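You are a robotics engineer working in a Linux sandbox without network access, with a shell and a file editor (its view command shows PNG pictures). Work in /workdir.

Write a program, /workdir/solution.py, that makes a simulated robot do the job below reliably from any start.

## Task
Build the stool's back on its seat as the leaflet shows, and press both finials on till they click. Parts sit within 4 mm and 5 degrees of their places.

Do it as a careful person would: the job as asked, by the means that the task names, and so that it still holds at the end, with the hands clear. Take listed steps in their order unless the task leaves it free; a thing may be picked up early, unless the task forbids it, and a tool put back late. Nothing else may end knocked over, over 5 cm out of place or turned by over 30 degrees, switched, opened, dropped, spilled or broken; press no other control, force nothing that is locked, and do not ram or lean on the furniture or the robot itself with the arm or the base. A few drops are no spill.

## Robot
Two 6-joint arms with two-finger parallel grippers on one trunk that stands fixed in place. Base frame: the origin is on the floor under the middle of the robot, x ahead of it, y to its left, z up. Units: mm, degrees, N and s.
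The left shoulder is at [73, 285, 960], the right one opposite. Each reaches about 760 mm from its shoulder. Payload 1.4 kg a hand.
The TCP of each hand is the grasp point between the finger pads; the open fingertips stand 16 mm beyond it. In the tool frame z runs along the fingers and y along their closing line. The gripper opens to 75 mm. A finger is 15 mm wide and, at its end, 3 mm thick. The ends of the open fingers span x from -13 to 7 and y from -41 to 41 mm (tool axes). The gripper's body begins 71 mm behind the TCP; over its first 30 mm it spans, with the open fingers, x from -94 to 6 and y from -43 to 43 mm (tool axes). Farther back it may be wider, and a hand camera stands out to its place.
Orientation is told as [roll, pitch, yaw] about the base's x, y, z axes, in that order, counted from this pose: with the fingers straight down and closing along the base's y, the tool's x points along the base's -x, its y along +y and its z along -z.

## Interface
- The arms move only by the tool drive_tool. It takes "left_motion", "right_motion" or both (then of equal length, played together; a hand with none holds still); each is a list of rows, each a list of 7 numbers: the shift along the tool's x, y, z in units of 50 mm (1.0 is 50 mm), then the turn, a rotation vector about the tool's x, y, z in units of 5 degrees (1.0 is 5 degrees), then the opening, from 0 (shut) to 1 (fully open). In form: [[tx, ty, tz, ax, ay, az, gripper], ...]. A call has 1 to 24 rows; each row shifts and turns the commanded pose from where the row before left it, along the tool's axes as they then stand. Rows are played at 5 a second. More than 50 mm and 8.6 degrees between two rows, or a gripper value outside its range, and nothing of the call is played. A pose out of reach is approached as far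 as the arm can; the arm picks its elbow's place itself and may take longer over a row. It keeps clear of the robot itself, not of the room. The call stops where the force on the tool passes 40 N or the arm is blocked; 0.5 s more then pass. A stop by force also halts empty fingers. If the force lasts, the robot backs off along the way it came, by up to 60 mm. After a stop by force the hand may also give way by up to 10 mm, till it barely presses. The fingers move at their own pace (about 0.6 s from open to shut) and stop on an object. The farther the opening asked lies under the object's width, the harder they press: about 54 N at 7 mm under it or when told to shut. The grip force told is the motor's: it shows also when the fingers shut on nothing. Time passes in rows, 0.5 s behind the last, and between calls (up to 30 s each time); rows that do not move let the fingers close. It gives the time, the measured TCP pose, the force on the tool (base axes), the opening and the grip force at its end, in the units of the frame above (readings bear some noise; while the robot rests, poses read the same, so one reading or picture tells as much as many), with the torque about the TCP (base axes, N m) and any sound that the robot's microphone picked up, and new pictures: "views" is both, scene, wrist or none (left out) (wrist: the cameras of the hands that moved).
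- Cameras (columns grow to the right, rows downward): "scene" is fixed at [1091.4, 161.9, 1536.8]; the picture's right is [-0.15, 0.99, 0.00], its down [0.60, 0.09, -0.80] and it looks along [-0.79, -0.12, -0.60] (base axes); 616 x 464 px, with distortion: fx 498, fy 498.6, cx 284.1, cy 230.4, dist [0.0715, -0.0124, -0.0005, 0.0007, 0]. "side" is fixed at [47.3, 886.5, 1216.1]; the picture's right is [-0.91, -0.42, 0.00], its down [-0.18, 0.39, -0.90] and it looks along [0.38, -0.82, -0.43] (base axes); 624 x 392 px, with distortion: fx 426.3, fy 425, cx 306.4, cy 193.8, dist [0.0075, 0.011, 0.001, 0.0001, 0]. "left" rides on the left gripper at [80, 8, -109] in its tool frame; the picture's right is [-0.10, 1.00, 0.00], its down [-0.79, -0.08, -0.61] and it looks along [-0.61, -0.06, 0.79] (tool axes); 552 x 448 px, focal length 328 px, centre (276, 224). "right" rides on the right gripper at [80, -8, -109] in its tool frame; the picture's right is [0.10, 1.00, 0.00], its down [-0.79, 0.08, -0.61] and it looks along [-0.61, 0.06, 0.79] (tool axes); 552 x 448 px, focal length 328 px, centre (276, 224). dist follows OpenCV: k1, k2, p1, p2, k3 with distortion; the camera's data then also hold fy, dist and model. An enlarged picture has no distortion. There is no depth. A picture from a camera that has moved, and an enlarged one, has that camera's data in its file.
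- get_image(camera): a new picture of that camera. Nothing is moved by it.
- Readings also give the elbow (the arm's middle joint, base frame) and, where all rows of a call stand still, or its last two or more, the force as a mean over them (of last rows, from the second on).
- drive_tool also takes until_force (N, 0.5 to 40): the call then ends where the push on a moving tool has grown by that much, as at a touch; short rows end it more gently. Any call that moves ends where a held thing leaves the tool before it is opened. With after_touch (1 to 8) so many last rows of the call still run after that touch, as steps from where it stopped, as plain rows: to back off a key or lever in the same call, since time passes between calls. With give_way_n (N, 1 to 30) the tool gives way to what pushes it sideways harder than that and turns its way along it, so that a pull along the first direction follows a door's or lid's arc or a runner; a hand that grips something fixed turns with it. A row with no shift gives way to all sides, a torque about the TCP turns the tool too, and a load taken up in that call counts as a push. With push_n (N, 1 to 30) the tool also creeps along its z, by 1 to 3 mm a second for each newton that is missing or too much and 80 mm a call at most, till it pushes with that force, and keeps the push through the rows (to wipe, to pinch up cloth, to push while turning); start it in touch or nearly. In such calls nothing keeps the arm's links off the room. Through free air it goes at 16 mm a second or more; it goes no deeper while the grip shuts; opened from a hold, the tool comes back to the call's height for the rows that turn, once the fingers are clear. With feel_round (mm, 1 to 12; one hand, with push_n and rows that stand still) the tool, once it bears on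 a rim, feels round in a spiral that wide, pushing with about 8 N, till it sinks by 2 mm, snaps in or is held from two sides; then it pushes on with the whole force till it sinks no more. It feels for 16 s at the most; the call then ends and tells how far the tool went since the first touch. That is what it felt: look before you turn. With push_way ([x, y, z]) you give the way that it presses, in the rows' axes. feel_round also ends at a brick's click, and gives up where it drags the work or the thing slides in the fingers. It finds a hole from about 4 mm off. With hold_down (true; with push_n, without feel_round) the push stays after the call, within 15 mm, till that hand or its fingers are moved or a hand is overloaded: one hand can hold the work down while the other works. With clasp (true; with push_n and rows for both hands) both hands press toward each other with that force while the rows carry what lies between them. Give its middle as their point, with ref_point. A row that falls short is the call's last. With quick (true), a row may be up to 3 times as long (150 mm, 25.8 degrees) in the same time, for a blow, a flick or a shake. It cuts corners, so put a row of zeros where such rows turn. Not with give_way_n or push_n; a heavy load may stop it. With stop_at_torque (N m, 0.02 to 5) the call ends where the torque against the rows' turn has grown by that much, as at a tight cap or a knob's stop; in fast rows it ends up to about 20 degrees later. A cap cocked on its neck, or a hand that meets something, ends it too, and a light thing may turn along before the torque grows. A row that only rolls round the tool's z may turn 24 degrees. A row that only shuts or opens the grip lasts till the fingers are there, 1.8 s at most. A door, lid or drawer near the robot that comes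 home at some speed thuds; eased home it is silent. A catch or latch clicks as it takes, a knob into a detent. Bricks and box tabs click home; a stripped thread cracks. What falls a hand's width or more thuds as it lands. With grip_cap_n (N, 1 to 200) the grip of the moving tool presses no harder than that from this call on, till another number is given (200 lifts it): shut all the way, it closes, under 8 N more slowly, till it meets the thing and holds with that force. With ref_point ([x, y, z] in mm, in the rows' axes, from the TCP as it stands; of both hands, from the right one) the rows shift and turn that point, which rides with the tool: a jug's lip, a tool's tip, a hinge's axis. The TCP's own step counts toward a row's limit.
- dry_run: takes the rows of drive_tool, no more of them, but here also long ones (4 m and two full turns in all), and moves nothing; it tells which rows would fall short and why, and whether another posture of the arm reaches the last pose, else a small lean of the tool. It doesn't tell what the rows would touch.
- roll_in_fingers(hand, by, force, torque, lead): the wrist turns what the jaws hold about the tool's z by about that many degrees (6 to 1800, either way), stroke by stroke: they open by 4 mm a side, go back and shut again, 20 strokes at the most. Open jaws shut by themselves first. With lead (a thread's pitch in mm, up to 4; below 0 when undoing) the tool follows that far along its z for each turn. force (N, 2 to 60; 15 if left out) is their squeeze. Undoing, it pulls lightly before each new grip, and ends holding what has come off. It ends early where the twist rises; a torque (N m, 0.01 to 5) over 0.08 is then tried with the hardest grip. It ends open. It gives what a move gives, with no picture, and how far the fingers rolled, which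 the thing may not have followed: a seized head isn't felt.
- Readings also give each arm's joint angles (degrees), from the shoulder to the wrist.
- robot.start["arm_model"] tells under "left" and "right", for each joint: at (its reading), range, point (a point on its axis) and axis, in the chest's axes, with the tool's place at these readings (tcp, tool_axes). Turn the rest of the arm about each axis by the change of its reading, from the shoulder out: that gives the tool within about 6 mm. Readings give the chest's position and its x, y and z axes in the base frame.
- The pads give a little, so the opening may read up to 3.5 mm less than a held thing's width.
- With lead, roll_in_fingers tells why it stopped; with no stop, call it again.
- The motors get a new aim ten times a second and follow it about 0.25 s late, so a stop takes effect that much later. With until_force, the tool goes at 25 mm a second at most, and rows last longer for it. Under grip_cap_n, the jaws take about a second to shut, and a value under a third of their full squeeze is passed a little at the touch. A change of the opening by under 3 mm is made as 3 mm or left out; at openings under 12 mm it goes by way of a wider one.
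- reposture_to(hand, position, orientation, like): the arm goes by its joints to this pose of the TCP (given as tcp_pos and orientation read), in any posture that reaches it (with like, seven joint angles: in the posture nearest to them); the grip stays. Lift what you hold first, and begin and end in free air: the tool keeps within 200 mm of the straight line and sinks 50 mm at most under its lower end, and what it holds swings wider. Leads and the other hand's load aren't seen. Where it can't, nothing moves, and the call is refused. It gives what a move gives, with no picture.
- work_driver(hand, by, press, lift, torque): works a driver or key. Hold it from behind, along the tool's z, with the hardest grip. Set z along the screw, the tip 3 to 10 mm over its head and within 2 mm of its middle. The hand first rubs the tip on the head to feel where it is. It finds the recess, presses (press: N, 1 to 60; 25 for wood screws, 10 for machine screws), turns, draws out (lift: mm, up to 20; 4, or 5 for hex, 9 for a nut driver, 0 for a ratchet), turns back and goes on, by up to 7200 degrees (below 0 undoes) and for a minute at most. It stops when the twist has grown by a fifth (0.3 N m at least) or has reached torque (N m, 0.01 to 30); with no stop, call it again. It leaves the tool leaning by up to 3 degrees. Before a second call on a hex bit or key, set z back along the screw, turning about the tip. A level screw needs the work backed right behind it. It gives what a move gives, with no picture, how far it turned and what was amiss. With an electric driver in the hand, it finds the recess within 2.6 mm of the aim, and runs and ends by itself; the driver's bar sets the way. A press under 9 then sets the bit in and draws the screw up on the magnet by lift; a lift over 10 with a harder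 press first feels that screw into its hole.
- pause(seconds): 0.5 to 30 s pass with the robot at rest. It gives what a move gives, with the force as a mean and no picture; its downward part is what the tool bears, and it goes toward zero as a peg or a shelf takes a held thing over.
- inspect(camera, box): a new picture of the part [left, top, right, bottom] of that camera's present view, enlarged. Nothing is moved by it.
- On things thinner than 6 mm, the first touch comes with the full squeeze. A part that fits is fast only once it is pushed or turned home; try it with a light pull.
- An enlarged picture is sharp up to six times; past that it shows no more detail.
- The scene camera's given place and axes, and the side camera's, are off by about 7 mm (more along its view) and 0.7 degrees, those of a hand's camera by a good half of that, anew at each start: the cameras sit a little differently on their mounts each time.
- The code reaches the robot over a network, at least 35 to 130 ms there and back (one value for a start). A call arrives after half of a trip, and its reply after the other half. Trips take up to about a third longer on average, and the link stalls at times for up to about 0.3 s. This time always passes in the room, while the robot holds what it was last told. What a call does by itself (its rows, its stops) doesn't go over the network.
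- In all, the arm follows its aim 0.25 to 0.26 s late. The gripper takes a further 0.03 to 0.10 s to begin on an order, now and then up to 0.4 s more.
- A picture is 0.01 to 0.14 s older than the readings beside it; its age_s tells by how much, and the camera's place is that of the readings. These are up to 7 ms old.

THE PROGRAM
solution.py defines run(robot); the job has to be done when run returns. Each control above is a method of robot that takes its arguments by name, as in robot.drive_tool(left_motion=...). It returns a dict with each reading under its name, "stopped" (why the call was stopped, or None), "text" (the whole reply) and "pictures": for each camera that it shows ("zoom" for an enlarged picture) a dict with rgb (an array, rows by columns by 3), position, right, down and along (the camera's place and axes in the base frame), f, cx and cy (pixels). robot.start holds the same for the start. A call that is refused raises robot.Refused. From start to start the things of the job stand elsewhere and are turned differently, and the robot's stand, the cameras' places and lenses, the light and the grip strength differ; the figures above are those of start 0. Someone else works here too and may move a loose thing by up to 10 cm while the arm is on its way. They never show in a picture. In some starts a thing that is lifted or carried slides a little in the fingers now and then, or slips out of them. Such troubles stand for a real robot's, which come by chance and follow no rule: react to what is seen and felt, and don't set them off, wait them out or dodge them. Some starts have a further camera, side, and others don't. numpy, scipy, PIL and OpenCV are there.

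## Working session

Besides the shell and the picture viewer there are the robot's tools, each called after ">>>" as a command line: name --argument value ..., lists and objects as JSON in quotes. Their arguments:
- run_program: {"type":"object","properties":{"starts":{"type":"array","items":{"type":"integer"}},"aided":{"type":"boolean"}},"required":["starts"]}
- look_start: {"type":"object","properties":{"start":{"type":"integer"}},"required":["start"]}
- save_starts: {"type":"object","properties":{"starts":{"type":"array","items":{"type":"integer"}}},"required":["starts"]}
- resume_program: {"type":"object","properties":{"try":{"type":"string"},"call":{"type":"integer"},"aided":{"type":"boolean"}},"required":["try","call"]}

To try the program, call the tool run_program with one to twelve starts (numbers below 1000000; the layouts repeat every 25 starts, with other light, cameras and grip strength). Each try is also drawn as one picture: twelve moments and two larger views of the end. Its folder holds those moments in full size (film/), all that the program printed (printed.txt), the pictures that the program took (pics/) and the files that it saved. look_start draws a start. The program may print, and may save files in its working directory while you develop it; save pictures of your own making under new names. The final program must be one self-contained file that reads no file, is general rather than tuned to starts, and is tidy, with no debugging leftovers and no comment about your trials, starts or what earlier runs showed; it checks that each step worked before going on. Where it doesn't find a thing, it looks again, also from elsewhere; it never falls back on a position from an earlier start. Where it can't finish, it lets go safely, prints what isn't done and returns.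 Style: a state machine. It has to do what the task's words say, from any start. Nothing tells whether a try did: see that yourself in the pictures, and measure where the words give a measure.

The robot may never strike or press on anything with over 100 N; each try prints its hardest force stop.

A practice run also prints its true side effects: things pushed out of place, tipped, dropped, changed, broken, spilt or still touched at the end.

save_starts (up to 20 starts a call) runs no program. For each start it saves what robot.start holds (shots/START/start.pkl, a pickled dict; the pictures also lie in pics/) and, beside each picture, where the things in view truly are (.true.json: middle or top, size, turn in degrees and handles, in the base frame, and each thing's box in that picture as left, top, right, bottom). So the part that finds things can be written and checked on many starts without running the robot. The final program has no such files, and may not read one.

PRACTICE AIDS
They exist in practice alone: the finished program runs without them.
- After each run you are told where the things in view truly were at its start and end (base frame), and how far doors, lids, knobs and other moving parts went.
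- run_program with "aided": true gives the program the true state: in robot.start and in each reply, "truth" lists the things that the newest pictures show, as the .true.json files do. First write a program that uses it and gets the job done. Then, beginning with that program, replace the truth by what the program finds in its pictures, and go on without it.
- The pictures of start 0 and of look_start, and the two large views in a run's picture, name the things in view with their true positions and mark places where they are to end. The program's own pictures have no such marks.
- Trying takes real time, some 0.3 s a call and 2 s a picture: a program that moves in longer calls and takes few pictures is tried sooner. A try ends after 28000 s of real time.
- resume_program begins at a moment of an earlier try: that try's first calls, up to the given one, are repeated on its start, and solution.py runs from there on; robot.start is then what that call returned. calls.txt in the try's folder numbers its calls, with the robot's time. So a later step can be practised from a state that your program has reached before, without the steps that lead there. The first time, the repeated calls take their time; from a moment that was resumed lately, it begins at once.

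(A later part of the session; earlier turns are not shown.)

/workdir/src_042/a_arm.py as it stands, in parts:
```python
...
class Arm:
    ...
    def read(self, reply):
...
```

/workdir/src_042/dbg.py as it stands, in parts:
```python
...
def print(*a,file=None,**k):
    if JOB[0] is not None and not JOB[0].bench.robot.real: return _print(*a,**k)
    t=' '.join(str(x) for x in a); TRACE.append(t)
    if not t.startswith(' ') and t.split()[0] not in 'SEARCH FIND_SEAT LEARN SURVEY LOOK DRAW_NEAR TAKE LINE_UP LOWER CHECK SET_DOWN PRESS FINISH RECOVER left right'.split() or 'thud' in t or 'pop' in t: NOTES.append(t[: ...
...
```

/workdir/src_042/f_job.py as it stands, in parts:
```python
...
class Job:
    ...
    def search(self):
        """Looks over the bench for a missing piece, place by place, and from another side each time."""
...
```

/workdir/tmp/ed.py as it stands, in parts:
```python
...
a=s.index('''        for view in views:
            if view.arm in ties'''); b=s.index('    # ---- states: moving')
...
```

>>> run_program --starts '[720,711,700,702,704,707,710,712,713,715,717,719]'

```text
start 720: the program ran to its end; ended at 1156 s after 498 calls; force stops 0; side effects: none; picture: runs/042_start720/film.png
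truly, at the start (base frame, mm): back post middle [575.0, -290.0, 842.0], turned -90.0 degrees; spindle middle [505.0, -150.0, 827.0], turned -90.0 degrees; spindle middle [435.0, -220.0, 827.0], turned -90.0 degrees; spindle middle [505.0, -220.0, 827.0], turned -90.0 degrees; spindle middle [505.0, -290.0, 827.0], turned -90.0 degrees; spindle middle [575.0, -220.0, 827.0], turned -90.0 degrees; spindle middle [435.0, -150.0, 827.0], turned -90.0 degrees; back post middle [575.0, -150.0, 842.0], turned -90.0 degrees; back rail middle [436.0, 493.0, 756.0], turned 69.0 degrees; ball finial middle [736.0, -256.0, 754.0], turned 121.0 degrees; ball finial middle [366.0, -336.0, 754.0], turned -136.0 degrees; stool seat middle [458.0, 100.0, 754.0], turned -90.0 degrees
truly, at the end (base frame, mm): back post middle [500.0, -22.0, 845.0], turned -74.0 degrees; spindle middle [565.0, 36.0, 830.0], turned -73.0 degrees; spindle middle [565.0, 164.0, 830.0], turned -37.0 degrees; spindle middle [580.0, 78.0, 830.0], turned -47.0 degrees; spindle middle [580.0, 122.0, 830.0], turned -60.0 degrees; spindle middle [537.0, 1.0, 830.0], turned -68.0 degrees; spindle middle [537.0, 199.0, 830.0], turned -44.0 degrees; back post middle [500.0, 222.0, 845.0], turned -57.0 degrees; back rail middle [539.0, 100.0, 914.0], turned -90.0 degrees; ball finial middle [500.0, 222.0, 949.0], turned 22.0 degrees; ball finial middle [500.0, -22.0, 949.0], turned -142.0 degrees; stool seat middle [458.0, 100.0, 754.0], turned -90.0 degrees

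start 711: the program ran to its end; ended at 1927 s after 857 calls; force stops 0; side effects: none; picture: runs/042_start711/film.png
truly, at the start (base frame, mm): back post middle [575.0, -290.0, 842.0], turned -90.0 degrees; spindle middle [505.0, -150.0, 827.0], turned -90.0 degrees; spindle middle [435.0, -220.0, 827.0], turned -90.0 degrees; spindle middle [505.0, -220.0, 827.0], turned -90.0 degrees; spindle middle [505.0, -290.0, 827.0], turned -90.0 degrees; spindle middle [575.0, -220.0, 827.0], turned -90.0 degrees; spindle middle [435.0, -150.0, 827.0], turned -90.0 degrees; back post middle [575.0, -150.0, 842.0], turned -90.0 degrees; back rail middle [506.0, 460.0, 756.0], turned 62.0 degrees; ball finial middle [344.0, -97.0, 754.0], turned 144.0 degrees; ball finial middle [707.0, -106.0, 754.0], turned -47.0 degrees; stool seat middle [457.0, 100.0, 754.0], turned -90.0 degrees
truly, at the end (base frame, mm): back post middle [501.0, -19.0, 845.0], turned -79.0 degrees; spindle middle [566.0, 37.0, 830.0], turned -57.0 degrees; spindle middle [582.0, 125.0, 830.0], turned -11.0 degrees; spindle middle [581.0, 80.0, 830.0], turned -56.0 degrees; spindle middle [567.0, 167.0, 830.0], turned -34.0 degrees; spindle middle [536.0, 1.0, 830.0], turned -56.0 degrees; spindle middle [539.0, 202.0, 830.0], turned -56.0 degrees; back post middle [502.0, 226.0, 845.0], turned -78.0 degrees; back rail middle [542.0, 106.0, 921.0], turned -90.0 degrees; ball finial middle [505.0, 230.0, 949.0], turned -171.0 degrees; ball finial middle [404.0, 127.0, 782.0], turned -112.0 degrees; stool seat middle [458.0, 100.0, 754.0], turned -90.0 degrees
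the finial is not seen in front of the hand
the right finial does not go in
the right finial does not go in
the right finial does not go in
the right finial does not go in
the right finial does not go in
the right finial does not go in
the right finial does not go in
the right finial does not go in
the right finial does not go in
the right finial does not go in
the right finial does not go in
not done: right finial

start 700: the program ran to its end; ended at 1093 s after 487 calls; force stops 0; side effects: none; picture: runs/042_start700/film.png
truly, at the start (base frame, mm): back post middle [475.0, -340.0, 842.0], turned -90.0 degrees; spindle middle [405.0, -200.0, 827.0], turned -90.0 degrees; spindle middle [335.0, -270.0, 827.0], turned -90.0 degrees; spindle middle [405.0, -270.0, 827.0], turned -90.0 degrees; spindle middle [405.0, -340.0, 827.0], turned -90.0 degrees; spindle middle [475.0, -270.0, 827.0], turned -90.0 degrees; spindle middle [335.0, -200.0, 827.0], turned -90.0 degrees; back post middle [475.0, -200.0, 842.0], turned -90.0 degrees; back rail middle [357.0, 369.0, 756.0], turned 154.0 degrees; ball finial middle [417.0, -463.0, 754.0], turned -75.0 degrees; ball finial middle [231.0, -309.0, 754.0], turned 82.0 degrees; stool seat middle [358.0, 50.0, 754.0], turned -90.0 degrees
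truly, at the end (base frame, mm): back post middle [400.0, -72.0, 845.0], turned -47.0 degrees; spindle middle [465.0, 114.0, 830.0], turned 0.0 degrees; spindle middle [480.0, 28.0, 830.0], turned -90.0 degrees; spindle middle [465.0, -14.0, 830.0], turned -34.0 degrees; spindle middle [480.0, 72.0, 830.0], turned -34.0 degrees; spindle middle [437.0, -49.0, 830.0], turned -62.0 degrees; spindle middle [437.0, 149.0, 830.0], turned -54.0 degrees; back post middle [400.0, 172.0, 845.0], turned -120.0 degrees; back rail middle [439.0, 50.0, 914.0], turned -90.0 degrees; ball finial middle [400.0, 172.0, 949.0], turned -28.0 degrees; ball finial middle [400.0, -72.0, 949.0], turned -101.0 degrees; leaflet middle [660.0, 316.0, 873.0], turned -86.0 degrees; stool seat middle [357.0, 50.0, 754.0], turned -90.0 degrees
the right finial does not go in

start 702: the program ran to its end; ended at 1202 s after 519 calls; force stops 0; side effects: none; picture: runs/042_start702/film.png
truly, at the start (base frame, mm): back post middle [525.0, -290.0, 842.0], turned -90.0 degrees; spindle middle [455.0, -150.0, 827.0], turned -90.0 degrees; spindle middle [385.0, -220.0, 827.0], turned -90.0 degrees; spindle middle [455.0, -220.0, 827.0], turned -90.0 degrees; spindle middle [455.0, -290.0, 827.0], turned -90.0 degrees; spindle middle [525.0, -220.0, 827.0], turned -90.0 degrees; spindle middle [385.0, -150.0, 827.0], turned -90.0 degrees; back post middle [525.0, -150.0, 842.0], turned -90.0 degrees; back rail middle [452.0, 400.0, 756.0], turned -1.0 degrees; ball finial middle [372.0, -104.0, 754.0], turned 152.0 degrees; ball finial middle [368.0, -387.0, 754.0], turned 148.0 degrees; stool seat middle [408.0, 100.0, 754.0], turned -90.0 degrees
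truly, at the end (base frame, mm): back post middle [450.0, -22.0, 845.0], turned -67.0 degrees; spindle middle [530.0, 122.0, 830.0], turned -16.0 degrees; spindle middle [530.0, 78.0, 830.0], turned -24.0 degrees; spindle middle [515.0, 36.0, 830.0], turned -59.0 degrees; spindle middle [515.0, 164.0, 830.0], turned -11.0 degrees; spindle middle [487.0, 1.0, 830.0], turned -61.0 degrees; spindle middle [487.0, 199.0, 830.0], turned -52.0 degrees; back post middle [450.0, 223.0, 845.0], turned -96.0 degrees; back rail middle [489.0, 100.0, 914.0], turned -90.0 degrees; ball finial middle [450.0, -23.0, 949.0], turned 106.0 degrees; ball finial middle [450.0, 223.0, 949.0], turned -4.0 degrees; stool seat middle [408.0, 100.0, 754.0], turned -90.0 degrees
the finial is not seen in front of the hand
the finial was not gripped
the finial was not gripped

start 704: the program ran to its end; ended at 1227 s after 537 calls; force stops 0; side effects: none; picture: runs/042_start704/film.png
truly, at the start (base frame, mm): back post middle [575.0, -290.0, 842.0], turned -90.0 degrees; spindle middle [505.0, -150.0, 827.0], turned -90.0 degrees; spindle middle [435.0, -220.0, 827.0], turned -90.0 degrees; spindle middle [505.0, -220.0, 827.0], turned -90.0 degrees; spindle middle [505.0, -290.0, 827.0], turned -90.0 degrees; spindle middle [575.0, -220.0, 827.0], turned -90.0 degrees; spindle middle [435.0, -150.0, 827.0], turned -90.0 degrees; back post middle [575.0, -150.0, 842.0], turned -90.0 degrees; back rail middle [440.0, 503.0, 756.0], turned -49.0 degrees; ball finial middle [444.0, -101.0, 754.0], turned 126.0 degrees; ball finial middle [336.0, -176.0, 754.0], turned 83.0 degrees; stool seat middle [458.0, 100.0, 754.0], turned -90.0 degrees
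truly, at the end (base frame, mm): back post middle [499.0, -22.0, 845.0], turned -75.0 degrees; spindle middle [565.0, 36.0, 830.0], turned -75.0 degrees; spindle middle [580.0, 122.0, 830.0], turned -58.0 degrees; spindle middle [580.0, 78.0, 830.0], turned -35.0 degrees; spindle middle [565.0, 164.0, 830.0], turned -36.0 degrees; spindle middle [537.0, 1.0, 830.0], turned -67.0 degrees; spindle middle [537.0, 199.0, 830.0], turned -65.0 degrees; back post middle [500.0, 222.0, 845.0], turned -86.0 degrees; back rail middle [539.0, 100.0, 914.0], turned -90.0 degrees; ball finial middle [500.0, 223.0, 949.0], turned 94.0 degrees; ball finial middle [499.0, -22.0, 949.0], turned -149.0 degrees; stool seat middle [458.0, 100.0, 754.0], turned -90.0 degrees
the spindle 4 cannot be lined up
the left finial does not go in
the left finial does not go in

start 707: the program ran to its end; ended at 1163 s after 501 calls; force stops 0; side effects: none; picture: runs/042_start707/film.png
truly, at the start (base frame, mm): back post middle [525.0, -290.0, 842.0], turned -90.0 degrees; spindle middle [455.0, -150.0, 827.0], turned -90.0 degrees; spindle middle [385.0, -220.0, 827.0], turned -90.0 degrees; spindle middle [455.0, -220.0, 827.0], turned -90.0 degrees; spindle middle [455.0, -290.0, 827.0], turned -90.0 degrees; spindle middle [525.0, -220.0, 827.0], turned -90.0 degrees; spindle middle [385.0, -150.0, 827.0], turned -90.0 degrees; back post middle [525.0, -150.0, 842.0], turned -90.0 degrees; back rail middle [392.0, 428.0, 756.0], turned 172.0 degrees; ball finial middle [470.0, -417.0, 754.0], turned -144.0 degrees; ball finial middle [620.0, -3.0, 754.0], turned 55.0 degrees; stool seat middle [408.0, 100.0, 754.0], turned -90.0 degrees
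truly, at the end (base frame, mm): back post middle [450.0, -22.0, 845.0], turned -69.0 degrees; spindle middle [515.0, 36.0, 830.0], turned -75.0 degrees; spindle middle [530.0, 122.0, 830.0], turned -10.0 degrees; spindle middle [530.0, 78.0, 830.0], turned -43.0 degrees; spindle middle [515.0, 164.0, 830.0], turned -37.0 degrees; spindle middle [487.0, 1.0, 830.0], turned -61.0 degrees; spindle middle [487.0, 199.0, 830.0], turned -51.0 degrees; back post middle [450.0, 222.0, 845.0], turned -96.0 degrees; back rail middle [489.0, 100.0, 914.0], turned -90.0 degrees; ball finial middle [450.0, -22.0, 949.0], turned -124.0 degrees; ball finial middle [450.0, 222.0, 949.0], turned -144.0 degrees; stool seat middle [408.0, 100.0, 754.0], turned -90.0 degrees

start 710: the program ran to its end; ended at 1245 s after 561 calls; force stops 0; side effects: none; picture: runs/042_start710/film.png
truly, at the start (base frame, mm): back post middle [575.0, -340.0, 842.0], turned -90.0 degrees; spindle middle [505.0, -200.0, 827.0], turned -90.0 degrees; spindle middle [435.0, -270.0, 827.0], turned -90.0 degrees; spindle middle [505.0, -270.0, 827.0], turned -90.0 degrees; spindle middle [505.0, -340.0, 827.0], turned -90.0 degrees; spindle middle [575.0, -270.0, 827.0], turned -90.0 degrees; spindle middle [435.0, -200.0, 827.0], turned -90.0 degrees; back post middle [575.0, -200.0, 842.0], turned -90.0 degrees; back rail middle [505.0, 364.0, 756.0], turned 166.0 degrees; ball finial middle [663.0, -455.0, 754.0], turned 136.0 degrees; ball finial middle [336.0, -181.0, 754.0], turned 66.0 degrees; stool seat middle [458.0, 50.0, 754.0], turned -90.0 degrees
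truly, at the end (base frame, mm): back post middle [575.0, -340.0, 842.0], turned -90.0 degrees; spindle middle [505.0, -200.0, 827.0], turned -90.0 degrees; spindle middle [580.0, 72.0, 830.0], turned -23.0 degrees; spindle middle [654.0, 19.0, 762.0], turned -48.0 degrees; spindle middle [566.0, 114.0, 830.0], turned -38.0 degrees; spindle middle [575.0, -270.0, 827.0], turned -90.0 degrees; spindle middle [538.0, 149.0, 830.0], turned -66.0 degrees; back post middle [575.0, -200.0, 842.0], turned -90.0 degrees; back rail middle [505.0, 364.0, 756.0], turned 166.0 degrees; ball finial middle [663.0, -455.0, 754.0], turned 136.0 degrees; ball finial middle [336.0, -181.0, 754.0], turned 66.0 degrees; stool seat middle [458.0, 50.0, 754.0], turned -90.0 degrees
solution.py:813: RuntimeWarning: invalid value encountered in divide
  match = under(disc / disc.sum(), dark) - under(near_side / near_side.sum(), shown - dark) / 2
the spindle has turned in the fingers
the spindle 3 does not go in
the spindle has turned in the fingers
the spindle 3 cannot be lined up
the spindle 3 cannot be lined up
the spindle has turned in the fingers
the spindle was not gripped
the spindle is not where it was
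the spindle 3 does not sit right
the spindle is out of reach
the spindle is out of reach
the spindle is out of reach
not done: spindle 3, spindle 2, spindle 1, left post, right post, rail, left finial, right finial

start 712: the program ran to its end; ended at 1196 s after 516 calls; force stops 0; side effects: none; picture: runs/042_start712/film.png
truly, at the start (base frame, mm): back post middle [575.0, -440.0, 842.0], turned -90.0 degrees; spindle middle [505.0, -300.0, 827.0], turned -90.0 degrees; spindle middle [435.0, -370.0, 827.0], turned -90.0 degrees; spindle middle [505.0, -370.0, 827.0], turned -90.0 degrees; spindle middle [505.0, -440.0, 827.0], turned -90.0 degrees; spindle middle [575.0, -370.0, 827.0], turned -90.0 degrees; spindle middle [435.0, -300.0, 827.0], turned -90.0 degrees; back post middle [575.0, -300.0, 842.0], turned -90.0 degrees; back rail middle [452.0, 320.0, 756.0], turned -49.0 degrees; ball finial middle [302.0, -522.0, 754.0], turned -147.0 degrees; ball finial middle [684.0, -464.0, 754.0], turned 178.0 degrees; stool seat middle [458.0, -50.0, 754.0], turned -90.0 degrees
truly, at the end (base frame, mm): back post middle [499.0, -172.0, 845.0], turned -78.0 degrees; spindle middle [580.0, -28.0, 830.0], turned -14.0 degrees; spindle middle [537.0, 49.0, 830.0], turned -30.0 degrees; spindle middle [580.0, -72.0, 830.0], turned -29.0 degrees; spindle middle [565.0, -114.0, 830.0], turned -37.0 degrees; spindle middle [537.0, -149.0, 830.0], turned -62.0 degrees; spindle middle [565.0, 15.0, 830.0], turned 10.0 degrees; back post middle [499.0, 73.0, 845.0], turned -67.0 degrees; back rail middle [539.0, -50.0, 914.0], turned -90.0 degrees; ball finial middle [500.0, 73.0, 949.0], turned -91.0 degrees; ball finial middle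 [500.0, -172.0, 949.0], turned -121.0 degrees; stool seat middle [458.0, -50.0, 754.0], turned -90.0 degrees
the right finial does not go in
the left finial does not go in
the left finial does not go in

start 713: the program ran to its end; ended at 1134 s after 495 calls; force stops 0; side effects: none; picture: runs/042_start713/film.png
truly, at the start (base frame, mm): back post middle [575.0, -290.0, 842.0], turned -90.0 degrees; spindle middle [505.0, -150.0, 827.0], turned -90.0 degrees; spindle middle [435.0, -220.0, 827.0], turned -90.0 degrees; spindle middle [505.0, -220.0, 827.0], turned -90.0 degrees; spindle middle [505.0, -290.0, 827.0], turned -90.0 degrees; spindle middle [575.0, -220.0, 827.0], turned -90.0 degrees; spindle middle [435.0, -150.0, 827.0], turned -90.0 degrees; back post middle [575.0, -150.0, 842.0], turned -90.0 degrees; back rail middle [449.0, 456.0, 756.0], turned 118.0 degrees; ball finial middle [336.0, -244.0, 754.0], turned -146.0 degrees; ball finial middle [290.0, -130.0, 754.0], turned -95.0 degrees; stool seat middle [458.0, 100.0, 754.0], turned -90.0 degrees
truly, at the end (base frame, mm): back post middle [499.0, -22.0, 845.0], turned -74.0 degrees; spindle middle [565.0, 36.0, 830.0], turned -66.0 degrees; spindle middle [580.0, 122.0, 830.0], turned -24.0 degrees; spindle middle [580.0, 78.0, 830.0], turned -45.0 degrees; spindle middle [565.0, 164.0, 830.0], turned -38.0 degrees; spindle middle [537.0, 1.0, 830.0], turned -67.0 degrees; spindle middle [537.0, 199.0, 830.0], turned -54.0 degrees; back post middle [500.0, 222.0, 845.0], turned -91.0 degrees; back rail middle [539.0, 100.0, 914.0], turned -90.0 degrees; ball finial middle [500.0, 222.0, 949.0], turned -109.0 degrees; ball finial middle [499.0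, -22.0, 949.0], turned -148.0 degrees; stool seat middle [458.0, 100.0, 754.0], turned -90.0 degrees
the rail is not seen in front of the hand

start 715: the program ran to its end; ended at 1011 s after 445 calls; force stops 0; side effects: none; picture: runs/042_start715/film.png
truly, at the start (base frame, mm): back post middle [525.0, -440.0, 842.0], turned -90.0 degrees; spindle middle [455.0, -300.0, 827.0], turned -90.0 degrees; spindle middle [385.0, -370.0, 827.0], turned -90.0 degrees; spindle middle [455.0, -370.0, 827.0], turned -90.0 degrees; spindle middle [455.0, -440.0, 827.0], turned -90.0 degrees; spindle middle [525.0, -370.0, 827.0], turned -90.0 degrees; spindle middle [385.0, -300.0, 827.0], turned -90.0 degrees; back post middle [525.0, -300.0, 842.0], turned -90.0 degrees; back rail middle [418.0, 314.0, 756.0], turned -55.0 degrees; ball finial middle [623.0, -438.0, 754.0], turned -21.0 degrees; ball finial middle [299.0, -423.0, 754.0], turned 114.0 degrees; stool seat middle [408.0, -50.0, 754.0], turned -90.0 degrees
truly, at the end (base frame, mm): back post middle [450.0, -172.0, 845.0], turned -82.0 degrees; spindle middle [516.0, -114.0, 830.0], turned -59.0 degrees; spindle middle [487.0, 49.0, 830.0], turned -66.0 degrees; spindle middle [515.0, 14.0, 830.0], turned 0.0 degrees; spindle middle [531.0, -28.0, 830.0], turned 5.0 degrees; spindle middle [487.0, -149.0, 830.0], turned -59.0 degrees; spindle middle [530.0, -72.0, 830.0], turned -16.0 degrees; back post middle [450.0, 73.0, 845.0], turned -59.0 degrees; back rail middle [489.0, -50.0, 914.0], turned -90.0 degrees; ball finial middle [450.0, 73.0, 949.0], turned -36.0 degrees; ball finial middle [450.0, -172.0, 949.0], turned -118.0 degrees; stool seat middle [408.0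, -50.0, 754.0], turned -90.0 degrees

start 717: the program ran to its end; ended at 1122 s after 498 calls; force stops 0; side effects: none; picture: runs/042_start717/film.png
truly, at the start (base frame, mm): back post middle [525.0, -240.0, 842.0], turned -90.0 degrees; spindle middle [455.0, -100.0, 827.0], turned -90.0 degrees; spindle middle [385.0, -170.0, 827.0], turned -90.0 degrees; spindle middle [455.0, -170.0, 827.0], turned -90.0 degrees; spindle middle [455.0, -240.0, 827.0], turned -90.0 degrees; spindle middle [525.0, -170.0, 827.0], turned -90.0 degrees; spindle middle [385.0, -100.0, 827.0], turned -90.0 degrees; back post middle [525.0, -100.0, 842.0], turned -90.0 degrees; back rail middle [427.0, 506.0, 756.0], turned -138.0 degrees; ball finial middle [269.0, -166.0, 754.0], turned 6.0 degrees; ball finial middle [313.0, -287.0, 754.0], turned -172.0 degrees; stool seat middle [408.0, 150.0, 754.0], turned -90.0 degrees
truly, at the end (base frame, mm): back post middle [450.0, 28.0, 845.0], turned -67.0 degrees; spindle middle [515.0, 86.0, 830.0], turned -76.0 degrees; spindle middle [531.0, 172.0, 830.0], turned -11.0 degrees; spindle middle [530.0, 128.0, 830.0], turned -45.0 degrees; spindle middle [516.0, 214.0, 830.0], turned -59.0 degrees; spindle middle [487.0, 51.0, 830.0], turned -60.0 degrees; spindle middle [488.0, 249.0, 830.0], turned -44.0 degrees; back post middle [450.0, 272.0, 845.0], turned -89.0 degrees; back rail middle [489.0, 150.0, 914.0], turned -90.0 degrees; ball finial middle [450.0, 272.0, 949.0], turned 94.0 degrees; ball finial middle [450.0, 28.0, 949.0], turned -104.0 degrees; stool seat middle [408.0, 150.0, 754.0], turned -90.0 degrees; leaflet middle [703.0, 428.0, 873.0], turned -86.0 degrees

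start 719: the program ran to its end; ended at 1017 s after 444 calls; force stops 0; side effects: none; picture: runs/042_start719/film.png
truly, at the start (base frame, mm): back post middle [575.0, -340.0, 842.0], turned -90.0 degrees; spindle middle [505.0, -200.0, 827.0], turned -90.0 degrees; spindle middle [435.0, -270.0, 827.0], turned -90.0 degrees; spindle middle [505.0, -270.0, 827.0], turned -90.0 degrees; spindle middle [505.0, -340.0, 827.0], turned -90.0 degrees; spindle middle [575.0, -270.0, 827.0], turned -90.0 degrees; spindle middle [435.0, -200.0, 827.0], turned -90.0 degrees; back post middle [575.0, -200.0, 842.0], turned -90.0 degrees; back rail middle [458.0, 362.0, 756.0], turned -30.0 degrees; ball finial middle [732.0, -225.0, 754.0], turned 31.0 degrees; ball finial middle [297.0, -344.0, 754.0], turned 55.0 degrees; stool seat middle [458.0, 50.0, 754.0], turned -90.0 degrees
truly, at the end (base frame, mm): back post middle [500.0, 172.0, 845.0], turned -74.0 degrees; spindle middle [565.0, -14.0, 830.0], turned -67.0 degrees; spindle middle [580.0, 72.0, 830.0], turned -12.0 degrees; spindle middle [580.0, 28.0, 830.0], turned -37.0 degrees; spindle middle [565.0, 114.0, 830.0], turned -35.0 degrees; spindle middle [537.0, -49.0, 830.0], turned -60.0 degrees; spindle middle [537.0, 149.0, 830.0], turned -56.0 degrees; back post middle [499.0, -72.0, 845.0], turned -69.0 degrees; back rail middle [539.0, 50.0, 914.0], turned -90.0 degrees; ball finial middle [500.0, -72.0, 949.0], turned 96.0 degrees; ball finial middle [500.0, 172.0, 949.0], turned 162.0 degrees; stool seat middle [457.0, 50.0, 754.0], turned -90.0 degrees
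```

```bash
cd /workdir; ls runs/042_start711 runs/042_start711/film; ls runs/042_start711/pics | sed 's/.json//;s/.png//' | uniq | awk -F_ '$1>270 && $1<420' | tr '\n' ' '; echo; ls runs/042_start710/pics | sed 's/.json//;s/.png//' | uniq | awk -F_ '$1>110' | tr '\n' ' '
```

```text
runs/042_start711:
calls.txt
film
film.png
pics
printed.txt
solution.py

runs/042_start711/film:
00_0s.png
01_52s.png
02_87s.png
03_176s.png
04_288s.png
05_457s.png
06_635s.png
07_883s.png
08_1091s.png
09_1348s.png
10_1577s.png
11_1927s.png
273_left 284_left 285_zoom 290_left 291_zoom 295_left 296_zoom 300_left 301_zoom 305_right 314_right 315_zoom 320_right 321_zoom 323_right 324_zoom 328_right 329_zoom 332_left 335_left 338_left 349_left 350_zoom 355_left 356_zoom 360_left 361_zoom 364_right 367_right 371_right 389_left 392_left 395_left 406_left 407_zoom 410_left 411_zoom 413_left 414_zoom 
111_right 125_right 126_zoom 130_right 131_zoom 136_right 137_zoom 142_right 155_right 156_zoom 160_right 161_zoom 166_right 167_zoom 171_right 183_right 184_zoom 189_right 190_zoom 194_right 195_zoom 199_right 209_right 210_zoom 231_left 234_left 237_left 255_left 258_left 261_left 273_left 274_zoom 278_left 279_zoom 283_left 284_zoom 286_left 287_zoom 292_left 293_zoom 307_left 308_zoom 310_left 311_zoom 314_left 315_zoom 331_left 334_left 337_left 349_left 350_zoom 354_left 355_zoom 362_left 363_zoom 370_left 371_zoom 375_left 376_zoom 379_left 380_zoom 384_left 385_zoom 391_left 392_zoom 404_left 405_zoom 412_left 413_zoom 417_left 418_zoom 421_left 422_zoom 427_left 428_zoom 431_left 432_zoom 434_left 435_zoom 437_left 438_zoom 440_left 441_zoom 449_left 450_zoom 454_left 455_zoom 469_left 472_left 478_right 481_right 486_left 497_right 501_right 505_right 508_right 511_right 516_left 532_left 535_left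 538_left 549_left 550_zoom 554_left 555_zoom 559_left 560_zoom 564_left 565_zoom 569_left 570_zoom 572_left 573_zoom 580_left 581_zoom 587_left 590_left 593_left 596_left 602_left 605_left 612_left 615_left 
```

View /workdir/runs/042_start711/film.png

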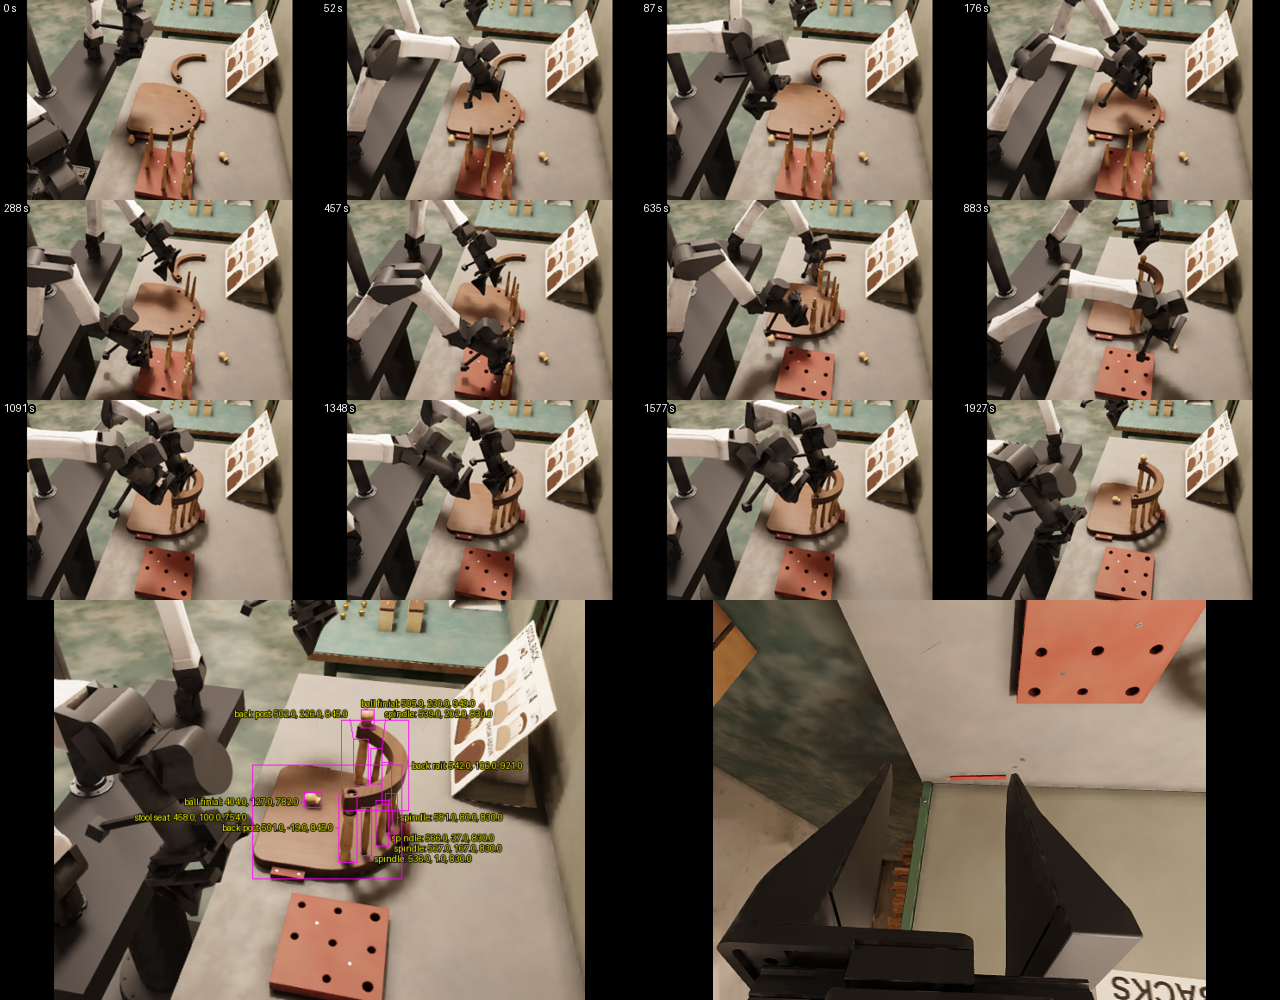

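View /workdir/runs/042_start710/film.png

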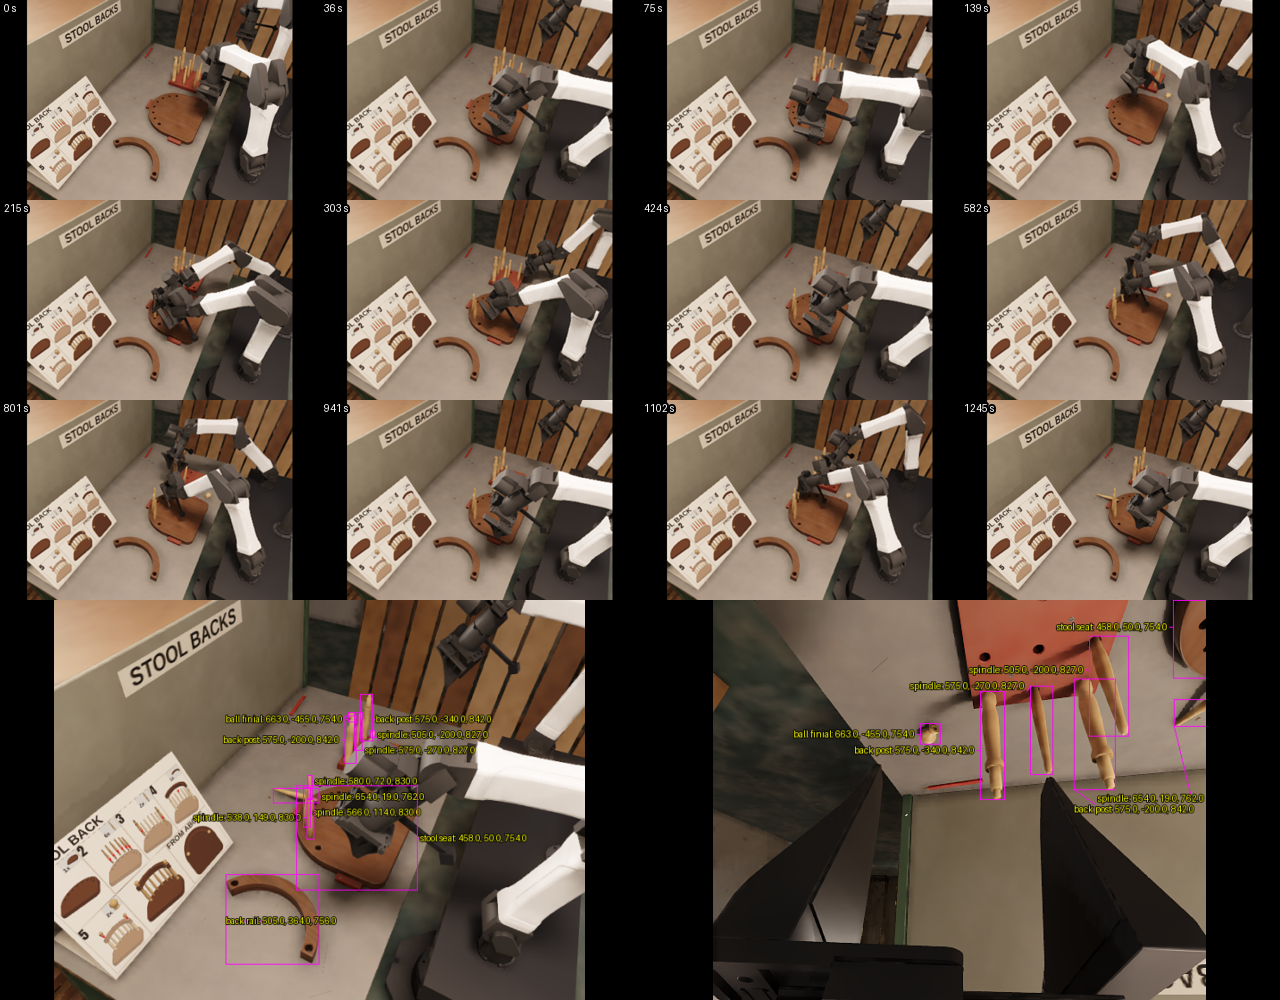

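```bash
cd /workdir; cat > tmp/m.py <<'E'
import sys,cv2,numpy as np,glob
d=sys.argv[1]; ims=[]
for n in sys.argv[2:]:
    f=glob.glob(f'runs/{d}/pics/{n}_*.png')[0]; im=cv2.resize(cv2.imread(f),(460,373)); cv2.putText(im,n,(5,22),0,.8,(0,255,255),2); ims.append(im)
while len(ims)%4: ims.append(0*ims[0])
cv2.imwrite('tmp/'+d[-3:]+'.png',np.vstack([np.hstack(ims[i:i+4]) for i in range(0,len(ims),4)]))
E
python tmp/m.py 042_start711 284 285 290 291 295 296 300 301; python tmp/m.py 042_start710 209 210 273 274 286 287 292 293 569 570 580 581; sed -n 284,303p runs/042_start711/calls.txt | tr '\n' ';'; echo; sed -n 566,584p runs/042_start710/calls.txt | tr '\n' ';'
```

```text
284 616.2 s drive_tool;285 616.2 s get_image;286 616.3 s inspect;287 621.2 s drive_tool;288 622.7 s pause;289 622.8 s get_image;290 625.1 s drive_tool;291 626.7 s pause;292 626.8 s get_image;293 631.0 s drive_tool;294 632.6 s pause;295 632.7 s get_image;296 635.2 s drive_tool;297 638.4 s drive_tool;298 639.8 s drive_tool;299 643.0 s drive_tool;300 649.7 s drive_tool;301 652.5 s drive_tool;302 654.1 s pause;303 658.1 s drive_tool;
```

View /workdir/tmp/711.png

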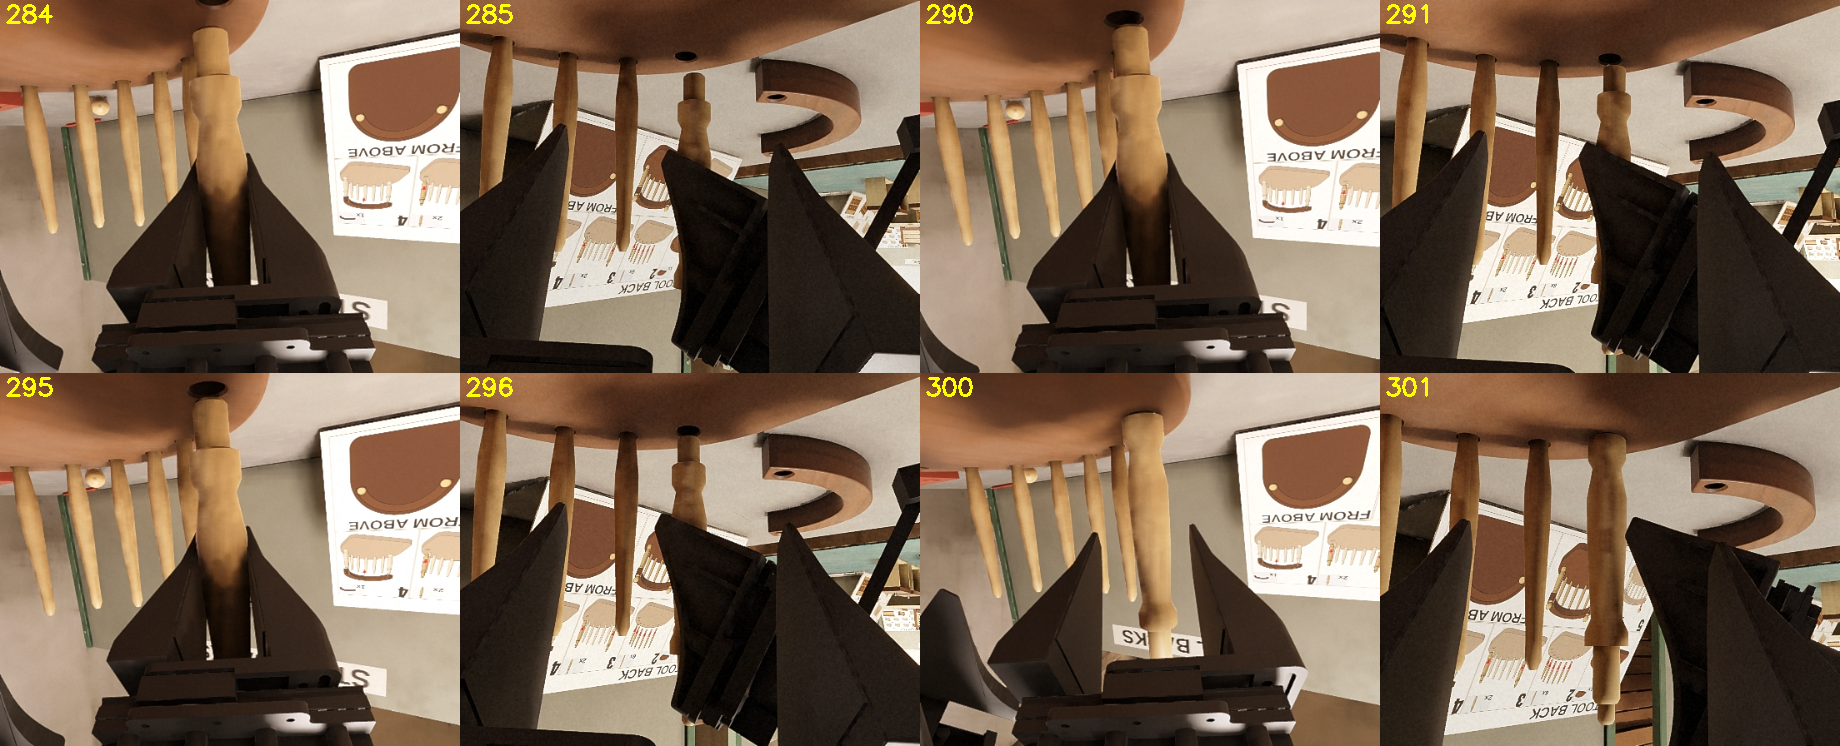

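View /workdir/tmp/710.png

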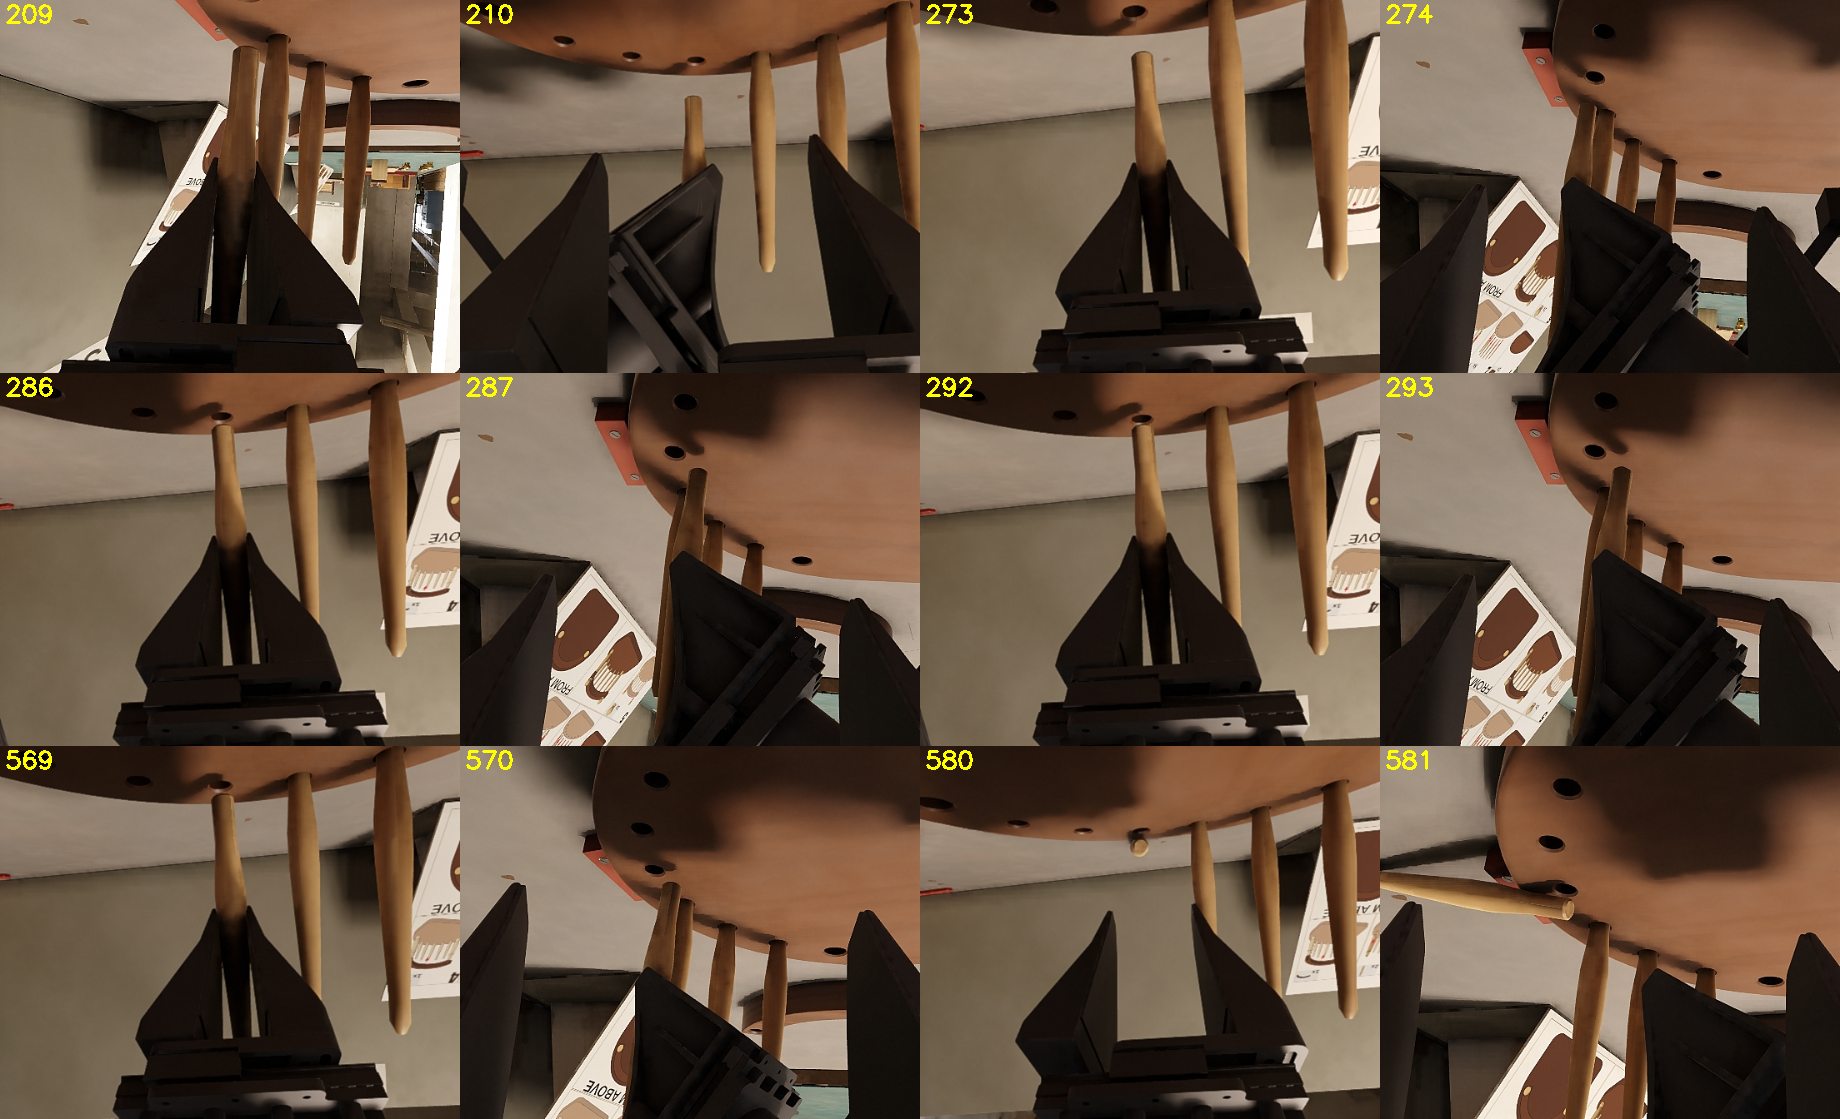

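```bash
cd /workdir; (OMP_NUM_THREADS=1 timeout 150 python tools/kin.py 10 v > tmp/kin10.txt 2>&1 &); cat > tmp/m2.py <<'E'
import sys,cv2,numpy as np,glob
d=sys.argv[1]; ims=[]
for n in sys.argv[2:]:
    f=glob.glob(f'runs/{d}/pics/{n}_*.png')[0]; im=cv2.resize(cv2.imread(f),(552,448)); cv2.putText(im,n,(5,22),0,.8,(0,255,255),2); ims.append(im)
cv2.imwrite('tmp/a.png',np.vstack([np.hstack(ims[i:i+2]) for i in range(0,len(ims),2)]))
E
rm -f tmp/a.png; python tmp/m2.py 042_start711 355 356 360 361; python - <<'E'
import glob,re,numpy as np
R=[]
for f in glob.glob('runs/0[34]*_start*/trace.txt'):
    T=open(f).read().split('\n')
    for i,l in enumerate(T):
        if l.startswith('CHECK') and i>0:
            for x in T[i+1:i+6]:
                m=re.search(r'fit rail #\d+ .. \[(.*?)\] moved.*lean ([\d.]+)@(-?\d+).* q ([\d.]+)',x)
                if m:
                    s=[y for y in T[i-4:i] if 'sink' in y]
                    z=float(re.search(r'off \[(.*?)\]',s[-1])[1].split()[2]) if s else np.nan
                    R.append([float(m[1].split()[2])-130,float(m[2]),float(m[4]),z,f[5:17]]); break
A=np.array([r[:4] for r in R]); print(len(A)); print(np.nanpercentile(A,[0,2,10,50,90,98,100],axis=0).round(2))
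for r in R:
    if r[1]>1.2 or r[0]>1.5 or r[2]<0.62 or r[3]>3: print(r)
E
```

```text
144
[[-1.6220e+02  0.0000e+00  5.9000e-01 -2.6000e+00]
 [-1.6153e+02  1.0000e-01  6.4000e-01 -1.1100e+00]
 [-1.6057e+02  1.0000e-01  7.1000e-01 -5.0000e-01]
 [-7.9400e+01  3.0000e-01  8.7000e-01  4.0000e-01]
 [ 8.7000e-01  8.0000e-01  9.7000e-01  9.0000e-01]
 [ 2.3400e+00  1.0000e+00  9.8000e-01  1.3400e+00]
 [ 3.1000e+00  1.1000e+00  9.8000e-01  2.8000e+00]]
[2.5999999999999943, 0.3, 0.7, -0.7, '036_start314']
[3.0999999999999943, 0.2, 0.6, 0.4, '040_start614']
[1.8000000000000114, 0.6, 0.59, 2.2, '039_start506']
[2.6999999999999886, 0.8, 0.75, 0.6, '039_start502']
[2.3000000000000114, 0.7, 0.8, 0.1, '039_start507']
[1.6999999999999886, 0.3, 0.73, 0.2, '034_start230']
```

View /workdir/tmp/a.png

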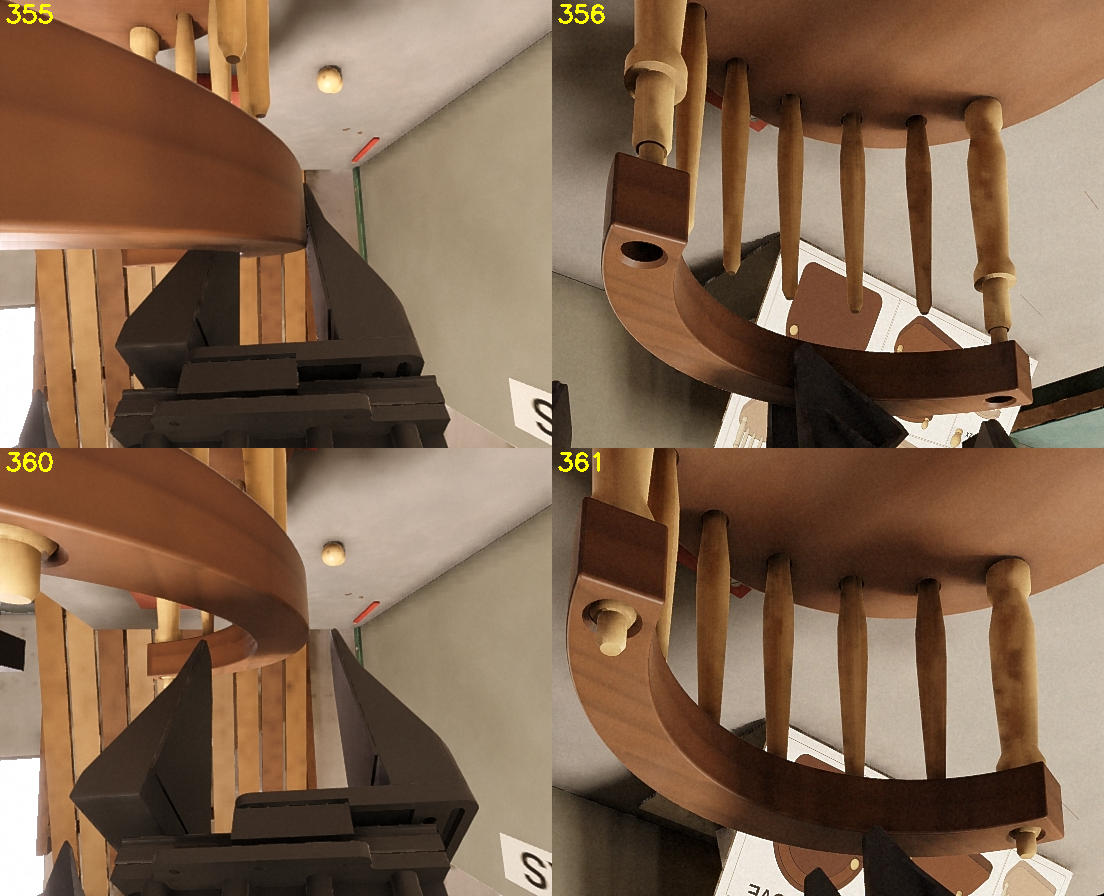

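```bash
cd /workdir; ls runs/042_start711/pics | sed 's/.json//;s/.png//' | uniq | awk -F_ '$1>410 && $1<540' | tr '\n' ' '; cat tmp/kin10.txt | cut -c1-150; N=$(ls runs/042_start711/pics | sed 's/.json//;s/.png//' | uniq | awk -F_ '$1>405 && $1<540 {print $1}' | awk 'NR==2||NR==6||NR>6' | head -20); python tmp/m.py 042_start711 $N
```

```text
411_zoom 413_left 414_zoom 424_right 428_right 431_right 437_right 440_right 443_right 447_right 450_right 470_left 473_left 476_left 494_left 497_left 500_left 513_left 514_zoom 518_left 519_zoom 522_left 523_zoom 533_left 534_zoom 538_left 539_zoom right spindle no. 3 [ -18. -250.   61.] cost 5 tilt 54 head 15 spindle 6
Traceback (most recent call last):
  File "/workdir/tools/kin.py", line 59, in <module>
    for s in [int(a) for a in sys.argv[1:] if a.isdigit()] or range(25): simulate(s,(s%2,s//2%2) if 'flip' not in sys.argv else (1-s%2,1-s//2%2),verbo
                                                                         ~~~~~~~~^^^^^^^^^^^^^^^^^^^^^^^^^^^^^^^^^^^^^^^^^^^^^^^^^^^^^^^^^^^^^^^^^^^^^
  File "/workdir/tools/kin.py", line 55, in simulate
    with contextlib.redirect_stdout(sys.stdout if verbose else out): job.run(job.choose)
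                                                                     ~~~~~~~^^^^^^^^^^^^
  File "sol", line 1627, in run
  File "/workdir/tools/kin.py", line 51, in traced
    return take(j)
  File "sol", line 1946, in take
  File "sol", line 1868, in last_look
AttributeError: 'V' object has no attribute 'camera'
```

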